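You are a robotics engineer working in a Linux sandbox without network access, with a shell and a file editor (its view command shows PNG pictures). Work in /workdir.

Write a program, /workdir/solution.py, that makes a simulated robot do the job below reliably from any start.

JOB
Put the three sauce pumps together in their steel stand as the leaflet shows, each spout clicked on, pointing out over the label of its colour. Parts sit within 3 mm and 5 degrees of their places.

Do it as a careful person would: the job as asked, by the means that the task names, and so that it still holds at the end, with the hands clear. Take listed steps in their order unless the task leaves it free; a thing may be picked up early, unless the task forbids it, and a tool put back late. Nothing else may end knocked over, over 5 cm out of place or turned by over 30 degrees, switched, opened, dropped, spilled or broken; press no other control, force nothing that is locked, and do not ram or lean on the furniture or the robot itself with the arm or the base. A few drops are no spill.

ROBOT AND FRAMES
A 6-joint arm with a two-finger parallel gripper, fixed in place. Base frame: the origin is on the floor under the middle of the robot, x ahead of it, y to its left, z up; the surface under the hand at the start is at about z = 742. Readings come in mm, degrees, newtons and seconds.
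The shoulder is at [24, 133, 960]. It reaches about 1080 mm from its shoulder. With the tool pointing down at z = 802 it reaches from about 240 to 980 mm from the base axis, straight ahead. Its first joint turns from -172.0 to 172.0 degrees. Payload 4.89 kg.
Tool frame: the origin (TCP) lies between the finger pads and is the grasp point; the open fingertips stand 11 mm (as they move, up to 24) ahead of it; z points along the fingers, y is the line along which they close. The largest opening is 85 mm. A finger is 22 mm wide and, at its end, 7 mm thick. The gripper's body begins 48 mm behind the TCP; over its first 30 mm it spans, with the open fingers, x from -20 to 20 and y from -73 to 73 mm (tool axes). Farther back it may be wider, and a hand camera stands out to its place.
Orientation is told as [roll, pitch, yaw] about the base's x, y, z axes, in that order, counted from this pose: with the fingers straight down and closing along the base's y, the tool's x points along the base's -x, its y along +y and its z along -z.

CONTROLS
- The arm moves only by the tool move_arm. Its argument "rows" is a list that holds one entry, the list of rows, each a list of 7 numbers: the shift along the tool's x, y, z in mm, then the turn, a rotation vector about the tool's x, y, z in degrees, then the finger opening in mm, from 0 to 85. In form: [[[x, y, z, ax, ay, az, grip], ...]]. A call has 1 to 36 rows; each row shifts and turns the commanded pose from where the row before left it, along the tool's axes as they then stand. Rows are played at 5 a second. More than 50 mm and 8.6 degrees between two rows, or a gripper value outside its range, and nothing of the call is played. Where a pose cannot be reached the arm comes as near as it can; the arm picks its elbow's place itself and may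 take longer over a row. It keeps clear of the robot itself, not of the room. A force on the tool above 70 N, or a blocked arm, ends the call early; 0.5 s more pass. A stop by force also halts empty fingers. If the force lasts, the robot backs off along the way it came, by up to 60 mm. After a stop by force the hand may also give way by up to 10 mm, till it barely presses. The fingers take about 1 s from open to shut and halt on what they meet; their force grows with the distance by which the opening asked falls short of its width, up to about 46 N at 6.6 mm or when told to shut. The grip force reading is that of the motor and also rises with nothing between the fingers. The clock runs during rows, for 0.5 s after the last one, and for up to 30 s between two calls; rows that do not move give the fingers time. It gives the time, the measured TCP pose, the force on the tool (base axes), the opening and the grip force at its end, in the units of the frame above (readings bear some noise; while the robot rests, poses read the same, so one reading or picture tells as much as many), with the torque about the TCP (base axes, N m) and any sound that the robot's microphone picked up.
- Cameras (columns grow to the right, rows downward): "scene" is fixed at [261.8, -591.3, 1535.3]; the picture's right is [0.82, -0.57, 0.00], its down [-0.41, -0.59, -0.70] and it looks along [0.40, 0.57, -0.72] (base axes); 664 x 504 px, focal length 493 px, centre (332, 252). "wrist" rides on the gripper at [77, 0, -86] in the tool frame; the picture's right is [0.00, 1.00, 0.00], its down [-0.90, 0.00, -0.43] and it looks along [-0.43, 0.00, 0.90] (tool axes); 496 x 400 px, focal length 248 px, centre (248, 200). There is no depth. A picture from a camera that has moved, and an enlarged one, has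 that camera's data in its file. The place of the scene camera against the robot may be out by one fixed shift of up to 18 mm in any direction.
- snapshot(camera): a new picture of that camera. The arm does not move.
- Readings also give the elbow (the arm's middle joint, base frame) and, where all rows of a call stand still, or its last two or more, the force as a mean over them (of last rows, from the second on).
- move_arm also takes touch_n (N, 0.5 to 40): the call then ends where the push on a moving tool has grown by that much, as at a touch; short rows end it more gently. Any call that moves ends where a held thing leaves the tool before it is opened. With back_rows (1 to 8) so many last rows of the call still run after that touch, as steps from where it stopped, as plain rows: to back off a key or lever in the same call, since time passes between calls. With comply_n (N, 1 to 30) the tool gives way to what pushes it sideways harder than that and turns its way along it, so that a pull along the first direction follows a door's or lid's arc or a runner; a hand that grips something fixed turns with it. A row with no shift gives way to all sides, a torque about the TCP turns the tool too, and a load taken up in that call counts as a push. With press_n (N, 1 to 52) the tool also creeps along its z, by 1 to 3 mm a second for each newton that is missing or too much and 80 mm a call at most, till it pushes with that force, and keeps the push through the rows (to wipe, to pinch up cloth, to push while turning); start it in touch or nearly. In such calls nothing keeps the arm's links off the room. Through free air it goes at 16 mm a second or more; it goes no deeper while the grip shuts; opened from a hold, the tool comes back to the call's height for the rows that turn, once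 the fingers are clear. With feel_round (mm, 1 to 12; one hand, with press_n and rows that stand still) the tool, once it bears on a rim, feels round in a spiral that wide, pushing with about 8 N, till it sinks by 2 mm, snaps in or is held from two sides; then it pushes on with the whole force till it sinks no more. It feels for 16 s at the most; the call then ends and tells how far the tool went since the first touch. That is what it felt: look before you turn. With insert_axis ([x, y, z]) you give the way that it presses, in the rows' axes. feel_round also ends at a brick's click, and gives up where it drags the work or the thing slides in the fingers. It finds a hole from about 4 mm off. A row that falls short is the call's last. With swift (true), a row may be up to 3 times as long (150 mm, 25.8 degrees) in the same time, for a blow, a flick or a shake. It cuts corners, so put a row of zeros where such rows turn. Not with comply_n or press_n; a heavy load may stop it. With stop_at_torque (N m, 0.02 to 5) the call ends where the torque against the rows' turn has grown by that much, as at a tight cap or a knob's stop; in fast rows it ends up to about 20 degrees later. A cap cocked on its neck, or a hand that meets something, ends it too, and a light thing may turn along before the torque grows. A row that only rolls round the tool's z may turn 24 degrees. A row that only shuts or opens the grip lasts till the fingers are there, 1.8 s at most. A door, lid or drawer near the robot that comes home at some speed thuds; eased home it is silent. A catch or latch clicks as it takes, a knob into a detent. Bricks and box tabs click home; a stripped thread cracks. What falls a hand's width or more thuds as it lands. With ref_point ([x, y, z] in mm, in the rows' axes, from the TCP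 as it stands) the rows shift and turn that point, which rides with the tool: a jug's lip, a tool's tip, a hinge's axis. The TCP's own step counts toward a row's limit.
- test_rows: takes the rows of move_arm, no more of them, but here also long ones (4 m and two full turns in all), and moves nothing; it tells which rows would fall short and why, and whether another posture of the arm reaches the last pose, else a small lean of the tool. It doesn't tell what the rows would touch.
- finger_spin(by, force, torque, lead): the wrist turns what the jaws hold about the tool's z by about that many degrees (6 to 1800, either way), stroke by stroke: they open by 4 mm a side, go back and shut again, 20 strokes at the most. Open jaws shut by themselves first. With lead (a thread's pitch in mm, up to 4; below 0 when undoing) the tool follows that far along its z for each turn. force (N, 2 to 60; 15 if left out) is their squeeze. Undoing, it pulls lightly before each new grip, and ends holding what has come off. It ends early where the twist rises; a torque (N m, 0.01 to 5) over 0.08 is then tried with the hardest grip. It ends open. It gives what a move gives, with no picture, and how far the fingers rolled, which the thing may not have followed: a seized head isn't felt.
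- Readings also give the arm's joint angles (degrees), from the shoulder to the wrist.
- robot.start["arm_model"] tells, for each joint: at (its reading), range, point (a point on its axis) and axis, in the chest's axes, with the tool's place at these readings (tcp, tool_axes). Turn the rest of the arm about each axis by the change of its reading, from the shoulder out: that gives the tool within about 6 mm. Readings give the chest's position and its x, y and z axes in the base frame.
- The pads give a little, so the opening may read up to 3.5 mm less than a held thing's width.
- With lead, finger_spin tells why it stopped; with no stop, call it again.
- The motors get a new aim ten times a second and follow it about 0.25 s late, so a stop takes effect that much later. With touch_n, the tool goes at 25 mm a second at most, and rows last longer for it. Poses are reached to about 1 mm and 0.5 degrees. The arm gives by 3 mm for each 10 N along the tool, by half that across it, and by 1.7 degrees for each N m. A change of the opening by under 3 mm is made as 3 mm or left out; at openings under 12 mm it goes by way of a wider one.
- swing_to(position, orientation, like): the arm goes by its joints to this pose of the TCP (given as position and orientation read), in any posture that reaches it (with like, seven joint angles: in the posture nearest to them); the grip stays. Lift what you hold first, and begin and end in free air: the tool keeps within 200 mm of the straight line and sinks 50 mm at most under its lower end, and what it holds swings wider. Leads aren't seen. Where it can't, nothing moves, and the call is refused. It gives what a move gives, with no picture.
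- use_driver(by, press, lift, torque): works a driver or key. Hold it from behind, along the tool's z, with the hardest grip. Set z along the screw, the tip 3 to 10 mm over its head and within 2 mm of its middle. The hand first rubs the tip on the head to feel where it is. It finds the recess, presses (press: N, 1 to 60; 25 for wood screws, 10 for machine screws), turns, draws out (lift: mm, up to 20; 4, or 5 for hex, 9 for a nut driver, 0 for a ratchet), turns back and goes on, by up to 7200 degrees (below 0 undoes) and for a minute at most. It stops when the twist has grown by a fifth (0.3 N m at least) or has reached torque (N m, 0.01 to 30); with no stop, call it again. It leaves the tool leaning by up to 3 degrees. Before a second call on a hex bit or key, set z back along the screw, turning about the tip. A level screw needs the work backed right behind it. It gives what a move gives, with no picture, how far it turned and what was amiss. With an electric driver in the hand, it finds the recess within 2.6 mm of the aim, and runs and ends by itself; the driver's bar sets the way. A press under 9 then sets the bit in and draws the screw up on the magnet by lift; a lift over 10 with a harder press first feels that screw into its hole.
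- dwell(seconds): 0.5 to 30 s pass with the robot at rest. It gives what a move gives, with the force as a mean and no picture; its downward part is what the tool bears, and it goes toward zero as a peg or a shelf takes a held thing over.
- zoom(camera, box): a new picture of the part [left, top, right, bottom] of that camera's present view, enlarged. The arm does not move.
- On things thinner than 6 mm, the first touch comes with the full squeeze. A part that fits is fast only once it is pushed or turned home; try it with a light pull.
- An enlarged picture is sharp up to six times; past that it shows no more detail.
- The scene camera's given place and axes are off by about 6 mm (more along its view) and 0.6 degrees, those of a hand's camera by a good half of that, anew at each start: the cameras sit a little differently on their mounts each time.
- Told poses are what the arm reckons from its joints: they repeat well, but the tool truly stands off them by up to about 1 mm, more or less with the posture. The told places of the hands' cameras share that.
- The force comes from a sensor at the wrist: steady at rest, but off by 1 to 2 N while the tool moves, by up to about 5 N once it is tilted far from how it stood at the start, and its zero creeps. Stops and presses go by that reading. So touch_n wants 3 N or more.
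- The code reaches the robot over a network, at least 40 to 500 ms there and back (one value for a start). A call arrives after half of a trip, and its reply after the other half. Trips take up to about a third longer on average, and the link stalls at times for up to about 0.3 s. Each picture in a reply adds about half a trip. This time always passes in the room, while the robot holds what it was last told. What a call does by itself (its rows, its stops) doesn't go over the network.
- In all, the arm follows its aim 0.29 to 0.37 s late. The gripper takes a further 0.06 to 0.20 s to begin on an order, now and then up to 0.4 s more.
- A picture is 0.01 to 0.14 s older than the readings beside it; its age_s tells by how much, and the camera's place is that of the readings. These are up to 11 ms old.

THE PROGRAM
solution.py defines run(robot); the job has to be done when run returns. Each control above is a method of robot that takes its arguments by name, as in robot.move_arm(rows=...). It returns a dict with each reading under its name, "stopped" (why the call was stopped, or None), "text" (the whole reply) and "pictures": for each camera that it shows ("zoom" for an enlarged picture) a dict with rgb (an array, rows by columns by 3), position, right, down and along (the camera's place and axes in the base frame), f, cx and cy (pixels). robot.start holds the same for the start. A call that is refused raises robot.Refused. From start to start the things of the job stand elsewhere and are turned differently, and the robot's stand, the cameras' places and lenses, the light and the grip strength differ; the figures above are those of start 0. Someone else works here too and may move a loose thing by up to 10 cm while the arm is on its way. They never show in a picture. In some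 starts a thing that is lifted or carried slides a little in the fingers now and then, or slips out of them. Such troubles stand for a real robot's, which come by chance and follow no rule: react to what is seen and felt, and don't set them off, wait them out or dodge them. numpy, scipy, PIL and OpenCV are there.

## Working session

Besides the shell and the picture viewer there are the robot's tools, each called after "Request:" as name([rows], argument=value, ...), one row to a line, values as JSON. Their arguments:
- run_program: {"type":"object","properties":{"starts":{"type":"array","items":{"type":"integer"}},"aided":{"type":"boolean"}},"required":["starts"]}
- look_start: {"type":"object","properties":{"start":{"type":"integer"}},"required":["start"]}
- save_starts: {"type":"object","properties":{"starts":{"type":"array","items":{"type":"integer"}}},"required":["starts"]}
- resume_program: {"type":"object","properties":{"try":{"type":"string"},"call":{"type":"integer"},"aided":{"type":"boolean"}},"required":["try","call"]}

Start 0 reads:
time_s: 0.0
position: [452.9, 244.1, 1049.9]
orientation: [0.0, 0.0, 0.0]
ft_force: [0.0, 0.0, 0.0]
wrist_torque: [0.0, 0.0, 0.0]
opening: 85.3
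finger_force: 0.1
joint angles: [15.0, -5.2, 0.0, 108.7, 103.5, 90.0, 15.0]
elbow: [21.0, -2.9, 1382.9]
chest position: [0.0, -0.0, 960.1]
chest axes: [[1.0, 0.0, 0.0], [0.0, 1.0, 0.0], [0.0, 0.0, 1.0]]
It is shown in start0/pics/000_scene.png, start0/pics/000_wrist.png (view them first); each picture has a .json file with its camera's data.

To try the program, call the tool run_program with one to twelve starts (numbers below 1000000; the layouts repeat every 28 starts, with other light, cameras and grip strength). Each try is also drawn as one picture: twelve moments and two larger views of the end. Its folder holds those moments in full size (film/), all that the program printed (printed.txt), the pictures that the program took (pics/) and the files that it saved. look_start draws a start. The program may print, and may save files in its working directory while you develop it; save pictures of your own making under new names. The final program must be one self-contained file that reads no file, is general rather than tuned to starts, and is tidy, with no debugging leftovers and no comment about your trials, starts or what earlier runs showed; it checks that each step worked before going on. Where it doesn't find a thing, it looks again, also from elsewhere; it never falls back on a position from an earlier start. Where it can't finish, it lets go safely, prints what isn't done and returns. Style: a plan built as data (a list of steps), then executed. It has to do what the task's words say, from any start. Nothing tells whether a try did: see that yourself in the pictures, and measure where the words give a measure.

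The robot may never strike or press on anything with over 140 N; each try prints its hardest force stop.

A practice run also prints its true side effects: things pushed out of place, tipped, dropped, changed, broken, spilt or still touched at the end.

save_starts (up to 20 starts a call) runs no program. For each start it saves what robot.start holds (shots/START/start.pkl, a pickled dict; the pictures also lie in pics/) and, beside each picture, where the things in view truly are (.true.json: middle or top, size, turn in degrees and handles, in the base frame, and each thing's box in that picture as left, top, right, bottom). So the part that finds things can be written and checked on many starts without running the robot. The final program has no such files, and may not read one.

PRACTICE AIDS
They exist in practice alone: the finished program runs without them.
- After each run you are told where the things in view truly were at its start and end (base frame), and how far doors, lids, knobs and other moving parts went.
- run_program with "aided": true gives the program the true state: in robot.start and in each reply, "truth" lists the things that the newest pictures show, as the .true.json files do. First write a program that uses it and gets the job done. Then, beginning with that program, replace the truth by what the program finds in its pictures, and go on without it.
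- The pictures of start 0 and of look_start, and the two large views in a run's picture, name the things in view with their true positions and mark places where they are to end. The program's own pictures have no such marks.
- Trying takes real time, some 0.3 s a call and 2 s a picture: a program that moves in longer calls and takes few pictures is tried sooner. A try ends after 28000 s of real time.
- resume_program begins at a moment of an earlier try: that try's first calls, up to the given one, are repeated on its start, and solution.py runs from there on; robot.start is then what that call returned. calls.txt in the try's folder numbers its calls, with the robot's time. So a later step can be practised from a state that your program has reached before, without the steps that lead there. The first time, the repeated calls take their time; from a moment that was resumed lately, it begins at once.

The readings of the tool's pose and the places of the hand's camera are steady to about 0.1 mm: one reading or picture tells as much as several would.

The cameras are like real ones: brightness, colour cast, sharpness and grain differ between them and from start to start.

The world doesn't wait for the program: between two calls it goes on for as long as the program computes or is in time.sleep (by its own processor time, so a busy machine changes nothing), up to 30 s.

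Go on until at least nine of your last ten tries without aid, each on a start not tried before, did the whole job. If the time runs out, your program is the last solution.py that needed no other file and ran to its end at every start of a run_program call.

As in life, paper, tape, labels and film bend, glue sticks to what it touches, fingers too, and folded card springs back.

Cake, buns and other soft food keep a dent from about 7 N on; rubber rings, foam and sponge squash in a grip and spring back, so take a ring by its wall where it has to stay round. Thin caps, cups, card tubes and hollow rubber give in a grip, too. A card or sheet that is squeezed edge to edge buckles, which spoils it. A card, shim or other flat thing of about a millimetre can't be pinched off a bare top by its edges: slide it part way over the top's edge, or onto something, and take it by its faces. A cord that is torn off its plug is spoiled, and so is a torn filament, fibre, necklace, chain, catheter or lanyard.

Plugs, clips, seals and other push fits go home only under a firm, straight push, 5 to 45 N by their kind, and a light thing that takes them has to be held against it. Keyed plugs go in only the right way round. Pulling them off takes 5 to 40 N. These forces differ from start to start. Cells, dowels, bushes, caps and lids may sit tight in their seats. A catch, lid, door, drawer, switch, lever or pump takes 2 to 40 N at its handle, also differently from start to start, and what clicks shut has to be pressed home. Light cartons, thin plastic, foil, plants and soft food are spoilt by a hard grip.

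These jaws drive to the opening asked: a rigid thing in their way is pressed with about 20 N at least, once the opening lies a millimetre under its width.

```bash
cd /workdir; ls -laR . | head -50; cat start0/pics/*.json
```

```text
.:
total 16
drwxr-xr-x  4 agent agent 4096 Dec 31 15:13 .
drwxr-xr-x 22 root  root  4096 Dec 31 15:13 ..
drwxr-xr-x  2 agent agent 4096 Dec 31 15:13 pics
drwxr-xr-x  3 agent agent 4096 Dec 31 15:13 start0

./pics:
total 8
drwxr-xr-x 2 agent agent 4096 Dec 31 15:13 .
drwxr-xr-x 4 agent agent 4096 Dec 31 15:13 ..

./start0:
total 12
drwxr-xr-x 3 agent agent 4096 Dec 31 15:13 .
drwxr-xr-x 4 agent agent 4096 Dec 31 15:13 ..
drwxr-xr-x 2 agent agent 4096 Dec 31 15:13 pics

./start0/pics:
total 844
drwxr-xr-x 2 agent agent   4096 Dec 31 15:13 .
drwxr-xr-x 3 agent agent   4096 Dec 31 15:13 ..
-rw-r--r-- 1 agent agent    196 Jan  1  1970 000_scene.json
-rw-r--r-- 1 agent agent 537854 Jan  1  1970 000_scene.png
-rw-r--r-- 1 agent agent    194 Jan  1  1970 000_wrist.json
-rw-r--r-- 1 agent agent 304253 Jan  1  1970 000_wrist.png
{"position": [261.8, -591.3, 1535.3], "right": [0.8238, -0.5668, 0.0], "down": [-0.4065, -0.5909, -0.6968], "along": [0.395, 0.5741, -0.7172], "f": 493.2, "cx": 332.0, "cy": 252.0, "age_s": 0.043}{"position": [376.3, 243.5, 1135.8], "right": [0.001, 1.0, -0.0001], "down": [0.9029, -0.0009, 0.4299], "along": [0.4299, -0.0005, -0.9029], "f": 247.5, "cx": 248.0, "cy": 200.0, "age_s": 0.044}
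```

View /workdir/start0/pics/000_scene.png

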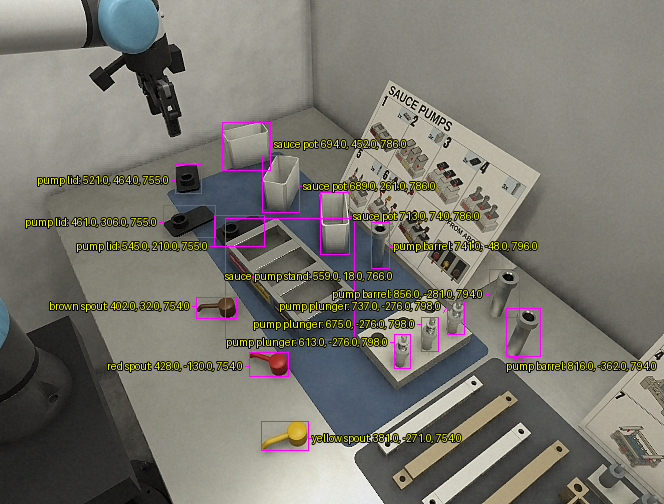

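View /workdir/start0/pics/000_wrist.png

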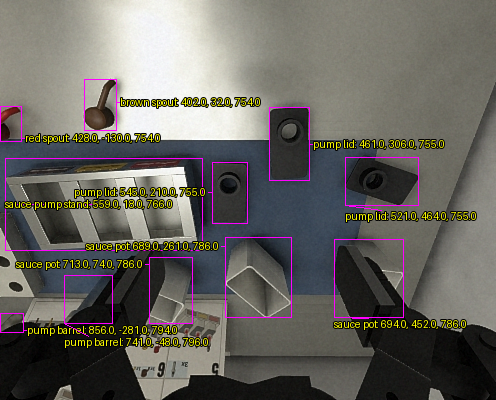

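Request:
save_starts(starts=[0,1,2,3,4,5,6,7,8,9,10,11,12,13,14,15,16,17,18,19])

```text
shots/0: start.pkl, pics/000_scene.true.json, pics/000_wrist.true.json
shots/1: start.pkl, pics/000_scene.true.json, pics/000_wrist.true.json
shots/2: start.pkl, pics/000_scene.true.json, pics/000_wrist.true.json
shots/3: start.pkl, pics/000_scene.true.json, pics/000_wrist.true.json
shots/4: start.pkl, pics/000_scene.true.json, pics/000_wrist.true.json
shots/5: start.pkl, pics/000_scene.true.json, pics/000_wrist.true.json
shots/6: start.pkl, pics/000_scene.true.json, pics/000_wrist.true.json
shots/7: start.pkl, pics/000_scene.true.json, pics/000_wrist.true.json
shots/8: start.pkl, pics/000_scene.true.json, pics/000_wrist.true.json
shots/9: start.pkl, pics/000_scene.true.json, pics/000_wrist.true.json
shots/10: start.pkl, pics/000_scene.true.json, pics/000_wrist.true.json
shots/11: start.pkl, pics/000_scene.true.json, pics/000_wrist.true.json
shots/12: start.pkl, pics/000_scene.true.json, pics/000_wrist.true.json
shots/13: start.pkl, pics/000_scene.true.json, pics/000_wrist.true.json
shots/14: start.pkl, pics/000_scene.true.json, pics/000_wrist.true.json
shots/15: start.pkl, pics/000_scene.true.json, pics/000_wrist.true.json
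shots/16: start.pkl, pics/000_scene.true.json, pics/000_wrist.true.json
shots/17: start.pkl, pics/000_scene.true.json, pics/000_wrist.true.json
shots/18: start.pkl, pics/000_scene.true.json, pics/000_wrist.true.json
shots/19: start.pkl, pics/000_scene.true.json, pics/000_wrist.true.json
```

Request:
save_starts(starts=[20,21,22,23,24,25,26,27])

```text
shots/20: start.pkl, pics/000_scene.true.json, pics/000_wrist.true.json
shots/21: start.pkl, pics/000_scene.true.json, pics/000_wrist.true.json
shots/22: start.pkl, pics/000_scene.true.json, pics/000_wrist.true.json
shots/23: start.pkl, pics/000_scene.true.json, pics/000_wrist.true.json
shots/24: start.pkl, pics/000_scene.true.json, pics/000_wrist.true.json
shots/25: start.pkl, pics/000_scene.true.json, pics/000_wrist.true.json
shots/26: start.pkl, pics/000_scene.true.json, pics/000_wrist.true.json
shots/27: start.pkl, pics/000_scene.true.json, pics/000_wrist.true.json
```

```bash
cd /workdir; ls -R shots | head -30; nproc; free -g; python3 -V; python3 -c "import cv2, scipy, numpy; print(cv2.__version__, scipy.__version__, numpy.__version__)"; pip list 2>/dev/null
```

```text
shots:
0
1
10
11
12
13
14
15
16
17
18
19
2
20
21
22
23
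24
25
26
27
3
4
5
6
7
8
9

2
               total        used        free      shared  buff/cache   available
Mem:               3           0           3           0           0           3
Swap:              0           0           0
Python 3.13.15
4.12.0 1.16.1 2.3.5
```

```bash
cd /workdir; ls -R shots/0; cat shots/0/pics/000_scene.true.json; echo; python3 -c "
import pickle
d=pickle.load(open('shots/0/start.pkl','rb'))
for k,v in d.items():
    if k=='pictures':
        for c,p in v.items(): print(c,{a:(b.shape if a=='rgb' else b) for a,b in p.items()})
    else: print(k,repr(v))
"
```

```text
shots/0:
pics
start.pkl

shots/0/pics:
000_scene.json
000_scene.png
000_scene.true.json
000_wrist.json
000_wrist.png
000_wrist.true.json
{"time_s": 0.0, "things": [{"name": "sauce pump stand", "centre": [559.0, 18.0, 766.0], "size": [270.0, 132.0, 50.0], "yaw": -86.0, "tilt": 0, "foot_top_z": [741.0, 791.0], "box": [225, 218, 354, 339]}, {"name": "sauce pot", "centre": [713.0, 74.0, 786.0], "size": [58.0, 110.0, 90.0], "yaw": 150.0, "tilt": 0, "foot_top_z": [741.0, 831.0], "box": [320, 192, 349, 254]}, {"name": "pump lid", "centre": [545.0, 210.0, 755.0], "size": [58.0, 110.0, 27.0], "yaw": -92.0, "tilt": 0, "foot_top_z": [741.0, 768.0], "box": [214, 215, 264, 246]}, {"name": "pump barrel", "centre": [856.0, -281.0, 794.0], "size": [36.0, 36.0, 109.0], "yaw": 102.0, "tilt": 0, "foot_top_z": [740.0, 849.0], "box": [489, 269, 519, 317]}, {"name": "pump plunger", "centre": [613.0, -276.0, 798.0], "size": [26.0, 26.0, 106.0], "yaw": -90.0, "tilt": 0, "foot_top_z": [745.0, 851.0], "box": [394, 334, 410, 368]}, {"name": "sauce pot", "centre": [689.0, 261.0, 786.0], "size": [58.0, 110.0, 90.0], "yaw": 132.0, "tilt": 0, "foot_top_z": [741.0, 831.0], "box": [262, 155, 299, 212]}, {"name":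 "pump lid", "centre": [461.0, 306.0, 755.0], "size": [58.0, 110.0, 27.0], "yaw": -85.0, "tilt": 0, "foot_top_z": [741.0, 768.0], "box": [163, 205, 215, 237]}, {"name": "pump barrel", "centre": [741.0, -48.0, 796.0], "size": [36.0, 36.0, 109.0], "yaw": 132.0, "tilt": 0, "foot_top_z": [741.0, 850.0], "box": [371, 222, 389, 268]}, {"name": "pump plunger", "centre": [675.0, -276.0, 798.0], "size": [26.0, 26.0, 106.0], "yaw": -90.0, "tilt": 0, "foot_top_z": [745.0, 851.0], "box": [421, 317, 438, 351]}, {"name": "sauce pot", "centre": [694.0, 452.0, 786.0], "size": [58.0, 110.0, 90.0], "yaw": -100.0, "tilt": 2, "foot_top_z": [740.0, 833.0], "box": [222, 122, 270, 170]}, {"name": "pump lid", "centre": [521.0, 464.0, 755.0], "size": [58.0, 110.0, 27.0], "yaw": -18.0, "tilt": 1, "foot_top_z": [740.0, 769.0], "box": [175, 164, 201, 193]}, {"name": "pump barrel", "centre": [816.0, -362.0, 794.0], "size": [36.0, 36.0, 109.0], "yaw": -49.0, "tilt": 0, "foot_top_z": [740.0, 849.0], "box": [506, 308, 540, 356]}, {"name": "pump plunger", "centre": [737.0, -276.0, 798.0], "size": [26.0, 26.0, 106.0], "yaw": -90.0, "tilt": 0, "foot_top_z": [745.0, 851.0], "box": [447, 301, 464, 334]}, {"name": "red spout", "centre": [428.0, -130.0, 754.0], "size": [32.0, 77.0, 28.0], "yaw": -146.0, "tilt": 3, "foot_top_z": [738.0, 770.0], "box": [249, 352, 288, 376]}, {"name": "yellow spout", "centre": [381.0, -271.0, 754.0], "size": [32.0, 77.0, 28.0], "yaw": -104.0, "tilt": 0, "foot_top_z": [740.0, 768.0], "box": [261, 421, 308, 450]}, {"name": "brown spout", "centre": [402.0, 32.0, 754.0], "size": [32.0, 77.0, 28.0], "yaw": -121.0, "tilt": 0, "foot_top_z": [740.0, 768.0], "box": [196, 297, 236, 318]}]}
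stopped None
text 'time_s: 0.0\nposition: [452.9, 244.1, 1049.9]\norientation: [0.0, 0.0, 0.0]\nft_force: [0.0, 0.0, 0.0]\nwrist_torque: [0.0, 0.0, 0.0]\nopening: 85.3\nfinger_force: 0.1\njoint angles: [15.0, -5.2, 0.0, 108.7, 103.5, 90.0, 15.0]\nelbow: [21.0, -2.9, 1382.9]\nchest position: [0.0, -0.0, 960.1]\nchest axes: [[1.0, 0.0, 0.0], [0.0, 1.0, 0.0], [0.0, 0.0, 1.0]]'
time_s 0.0
position [452.9, 244.1, 1049.9]
orientation [0.0, 0.0, 0.0]
ft_force [0.0, 0.0, 0.0]
wrist_torque [0.0, 0.0, 0.0]
opening 85.3
finger_force 0.1
joint angles [15.0, -5.2, 0.0, 108.7, 103.5, 90.0, 15.0]
elbow [21.0, -2.9, 1382.9]
chest position [0.0, -0.0, 960.1]
chest axes [[1.0, 0.0, 0.0], [0.0, 1.0, 0.0], [0.0, 0.0, 1.0]]
scene {'position': array([ 261.8, -591.3, 1535.3]), 'right': array([ 0.8238, -0.5668,  0.    ]), 'down': array([-0.4065, -0.5909, -0.6968]), 'along': array([ 0.395 ,  0.5741, -0.7172]), 'f': 493.2, 'cx': 332.0, 'cy': 252.0, 'age_s': 0.043, 'rgb': (504, 664, 3)}
wrist {'position': array([ 376.3,  243.5, 1135.8]), 'right': array([ 1.e-03,  1.e+00, -1.e-04]), 'down': array([ 9.029e-01, -9.000e-04,  4.299e-01]), 'along': array([ 4.299e-01, -5.000e-04, -9.029e-01]), 'f': 247.5, 'cx': 248.0, 'cy': 200.0, 'age_s': 0.044, 'rgb': (400, 496, 3)}
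arm_model {'at': [14.98, -5.21, 0.0, 108.68, 103.49, 90.01, 14.98], 'range': [[-170.0, 170.0], [-95.0, 112.0], [0.0, 0.0], [2.0, 164.0], [-66.0, 273.0], [-170.0, 170.0], [-175.0, 175.0]], 'point': [[60.0, 0.0, 0.0], [24.3, 133.3, 0.0], [24.3, 133.3, 0.0], [20.9, -3.2, 423.2], [389.2, 95.3, 331.9], [356.3, 218.0, 331.9], [452.9, 243.9, 231.9]], 'axis': [[0.0, 0.0, 1.0], [-0.2586, 0.966, 0.0], [0.0, 0.0, 0.0], [-0.2586, 0.966, 0.0], [0.2586, -0.966, 0.0], [-0.966, -0.2586, -0.0003], [0.0003, -0.0001, -1.0]], 'slides': [False, False, False, False, False, False, False], 'tcp': [453.0, 243.9, 89.9], 'tool_axes': [[-1.0, -0.0001, -0.0003], [-0.0001, 1.0, -0.0001], [0.0003, -0.0001, -1.0]]}
```

```bash
cd /workdir; mkdir -p tmp; python3 -c "
import pickle, numpy as np, cv2
for b in range(0,28,6):
    ims=[]
    for s in range(b,b+6):
        if s>=28: ims.append(np.zeros((504,664,3),np.uint8)); continue
        d=pickle.load(open(f'shots/{s}/start.pkl','rb'))
        im=d['pictures']['scene']['rgb'][:,:,::-1].copy()
        print(s,im.shape,d['position'],d['orientation'],d['pictures']['scene']['position'],d['pictures']['scene']['f'],d['pictures']['wrist']['f'], d['pictures']['wrist']['position']-d['position'], d['chest position'])
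        cv2.putText(im,str(s),(10,30),0,1,(0,0,255),2)
        ims.append(im)
    cv2.imwrite(f'tmp/m{b}.png',np.vstack([np.hstack(ims[:3]),np.hstack(ims[3:])]))
"
```

```text
0 (504, 664, 3) [452.9, 244.1, 1049.9] [0.0, 0.0, 0.0] [ 261.8 -591.3 1535.3] 493.2 247.5 [-76.6  -0.6  85.9] [0.0, -0.0, 960.1]
1 (504, 664, 3) [526.1, 62.8, 1061.3] [0.0, 0.0, 0.0] [  -7.2 -973.1 1838.7] 692.4 247.5 [-76.5   0.   85.8] [-0.1, -0.1, 960.1]
2 (504, 664, 3) [399.5, 233.0, 1023.6] [0.0, 0.0, 0.0] [ 212.3 -449.6 1622.8] 558.6 247.5 [-77.2   0.1  85.9] [-0.2, 0.1, 960.1]
3 (504, 664, 3) [574.8, 24.8, 1062.7] [0.0, 0.1, 0.1] [ 205.9 -632.  1485.2] 493.4 247.5 [-76.9  -0.5  86. ] [-0.1, 0.0, 960.0]
4 (504, 664, 3) [522.6, 202.6, 1025.9] [0.0, 0.0, 0.0] [ 246.2 -656.9 1487.5] 507.1 247.5 [-77.2   0.   85.7] [-0.0, -0.1, 959.8]
5 (504, 664, 3) [393.6, 411.5, 1004.3] [0.0, 0.0, 0.0] [ 141.4 -568.8 1362.4] 525.2 247.5 [-76.6  -0.1  86.1] [0.0, -0.2, 960.1]
6 (504, 664, 3) [450.9, 228.0, 1033.3] [0.0, 0.0, 0.0] [ 411.  -546.8 1524.8] 522.5 247.5 [-77.1   0.1  85.8] [0.0, 0.0, 959.8]
7 (504, 664, 3) [547.9, -119.5, 1098.7] [0.0, -0.1, 0.0] [  90.4 -473.4 1547.9] 566.5 247.5 [-76.6  -0.2  85.7] [-0.1, 0.0, 959.9]
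8 (504, 664, 3) [432.6, 342.8, 1035.4] [0.1, 0.0, 0.0] [ 474.2 -481.3 1653. ] 423.7 247.5 [-76.5   0.   85.8] [-0.1, 0.1, 960.0]
9 (504, 664, 3) [628.9, 19.1, 1082.3] [0.0, 0.0, 0.0] [-172.3 -687.7 1503.3] 453.7 247.5 [-76.8   0.4  85.5] [0.1, 0.0, 959.7]
10 (504, 664, 3) [423.0, -302.7, 1014.0] [0.0, 0.0, 0.1] [ 427.5 -512.  1681.1] 528.5 247.5 [-76.5  -0.1  85.6] [0.0, -0.1, 959.9]
11 (504, 664, 3) [535.4, -225.2, 1048.8] [0.0, 0.1, 0.1] [ -572.1 -1272.3  2194.4] 692.4 247.5 [-76.8  -0.4  85.8] [0.0, -0.0, 960.1]
12 (504, 664, 3) [446.2, 254.1, 1036.2] [0.0, 0.0, 0.0] [ 185.1 -771.6 1452.7] 587.1 247.5 [-77.2  -0.1  85.9] [-0.1, 0.1, 960.1]
13 (504, 664, 3) [529.9, -170.9, 998.5] [0.0, 0.0, 0.1] [ -59.2 -954.6 2161.8] 692.4 247.5 [-76.6   0.4  85.9] [0.1, -0.1, 959.9]
14 (504, 664, 3) [625.7, -30.6, 1028.8] [0.0, 0.0, -0.1] [ 188.  -659.9 1379.9] 545.0 247.5 [-76.6   0.   85.9] [-0.2, 0.0, 960.0]
15 (504, 664, 3) [428.9, -411.5, 1033.6] [-0.1, 0.1, 0.1] [ 351.1 -612.2 1662.7] 607.7 247.5 [-76.8  -0.6  86.1] [-0.1, 0.1, 960.1]
16 (504, 664, 3) [559.0, 36.4, 1053.7] [0.0, -0.1, 0.0] [ 148.2 -764.8 1801.4] 692.4 247.5 [-76.3  -0.3  85.7] [0.1, -0.1, 960.0]
17 (504, 664, 3) [515.0, 221.1, 995.0] [0.0, 0.0, 0.0] [   21.2 -1150.5  1940.6] 692.4 247.5 [-77.2   0.2  85.8] [0.0, 0.0, 959.9]
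18 (504, 664, 3) [560.6, -8.9, 1049.8] [0.0, -0.1, 0.0] [-192.8 -635.7 1420. ] 511.7 247.5 [-77.3   0.   85.6] [-0.1, -0.1, 960.1]
19 (504, 664, 3) [369.8, -376.2, 1003.9] [0.0, 0.1, 0.1] [ 429.2 -611.5 1580.5] 489.7 247.5 [-77.1  -0.4  85.8] [-0.1, 0.1, 960.1]
20 (504, 664, 3) [413.7, -141.6, 1032.2] [-0.1, -0.1, 0.1] [ 331.9 -560.4 1635.3] 500.9 247.5 [-77.1   0.5  85.6] [0.1, 0.1, 959.9]
21 (504, 664, 3) [330.7, -383.6, 1029.9] [0.1, 0.0, 0.1] [ 302.1 -666.3 1605.2] 522.6 247.5 [-77.3  -0.3  85.9] [0.0, -0.1, 960.2]
22 (504, 664, 3) [438.3, 230.6, 1017.0] [0.0, 0.0, 0.0] [ 194.1 -496.1 1485.4] 508.6 247.5 [-76.4  -0.1  85.7] [0.1, 0.0, 959.9]
23 (504, 664, 3) [556.9, -28.1, 1028.7] [0.0, -0.2, 0.1] [ 155.7 -609.6 1495.8] 587.7 247.5 [-77.3   0.5  85.4] [0.1, 0.0, 959.9]
24 (504, 664, 3) [544.7, -134.9, 1012.7] [0.0, 0.0, 0.1] [  46.2 -574.7 1411.6] 597.7 247.5 [-76.5  -0.6  86. ] [-0.0, 0.0, 960.1]
25 (504, 664, 3) [558.4, -45.2, 1067.1] [0.0, 0.1, 0.0] [  156.6 -1302.   1792.2] 692.4 247.5 [-76.1   0.   85.6] [-0.1, -0.0, 960.0]
26 (504, 664, 3) [534.1, 187.4, 1023.5] [0.0, 0.1, -0.1] [ 162.2 -618.7 1438.1] 463.0 247.5 [-77.5  -0.3  86. ] [-0.0, 0.0, 960.1]
27 (504, 664, 3) [523.4, 11.2, 1093.0] [0.0, -0.1, 0.0] [ 161.6 -885.3 1589.2] 692.4 247.5 [-76.7  -0.1  85.7] [-0.2, 0.2, 959.9]
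```

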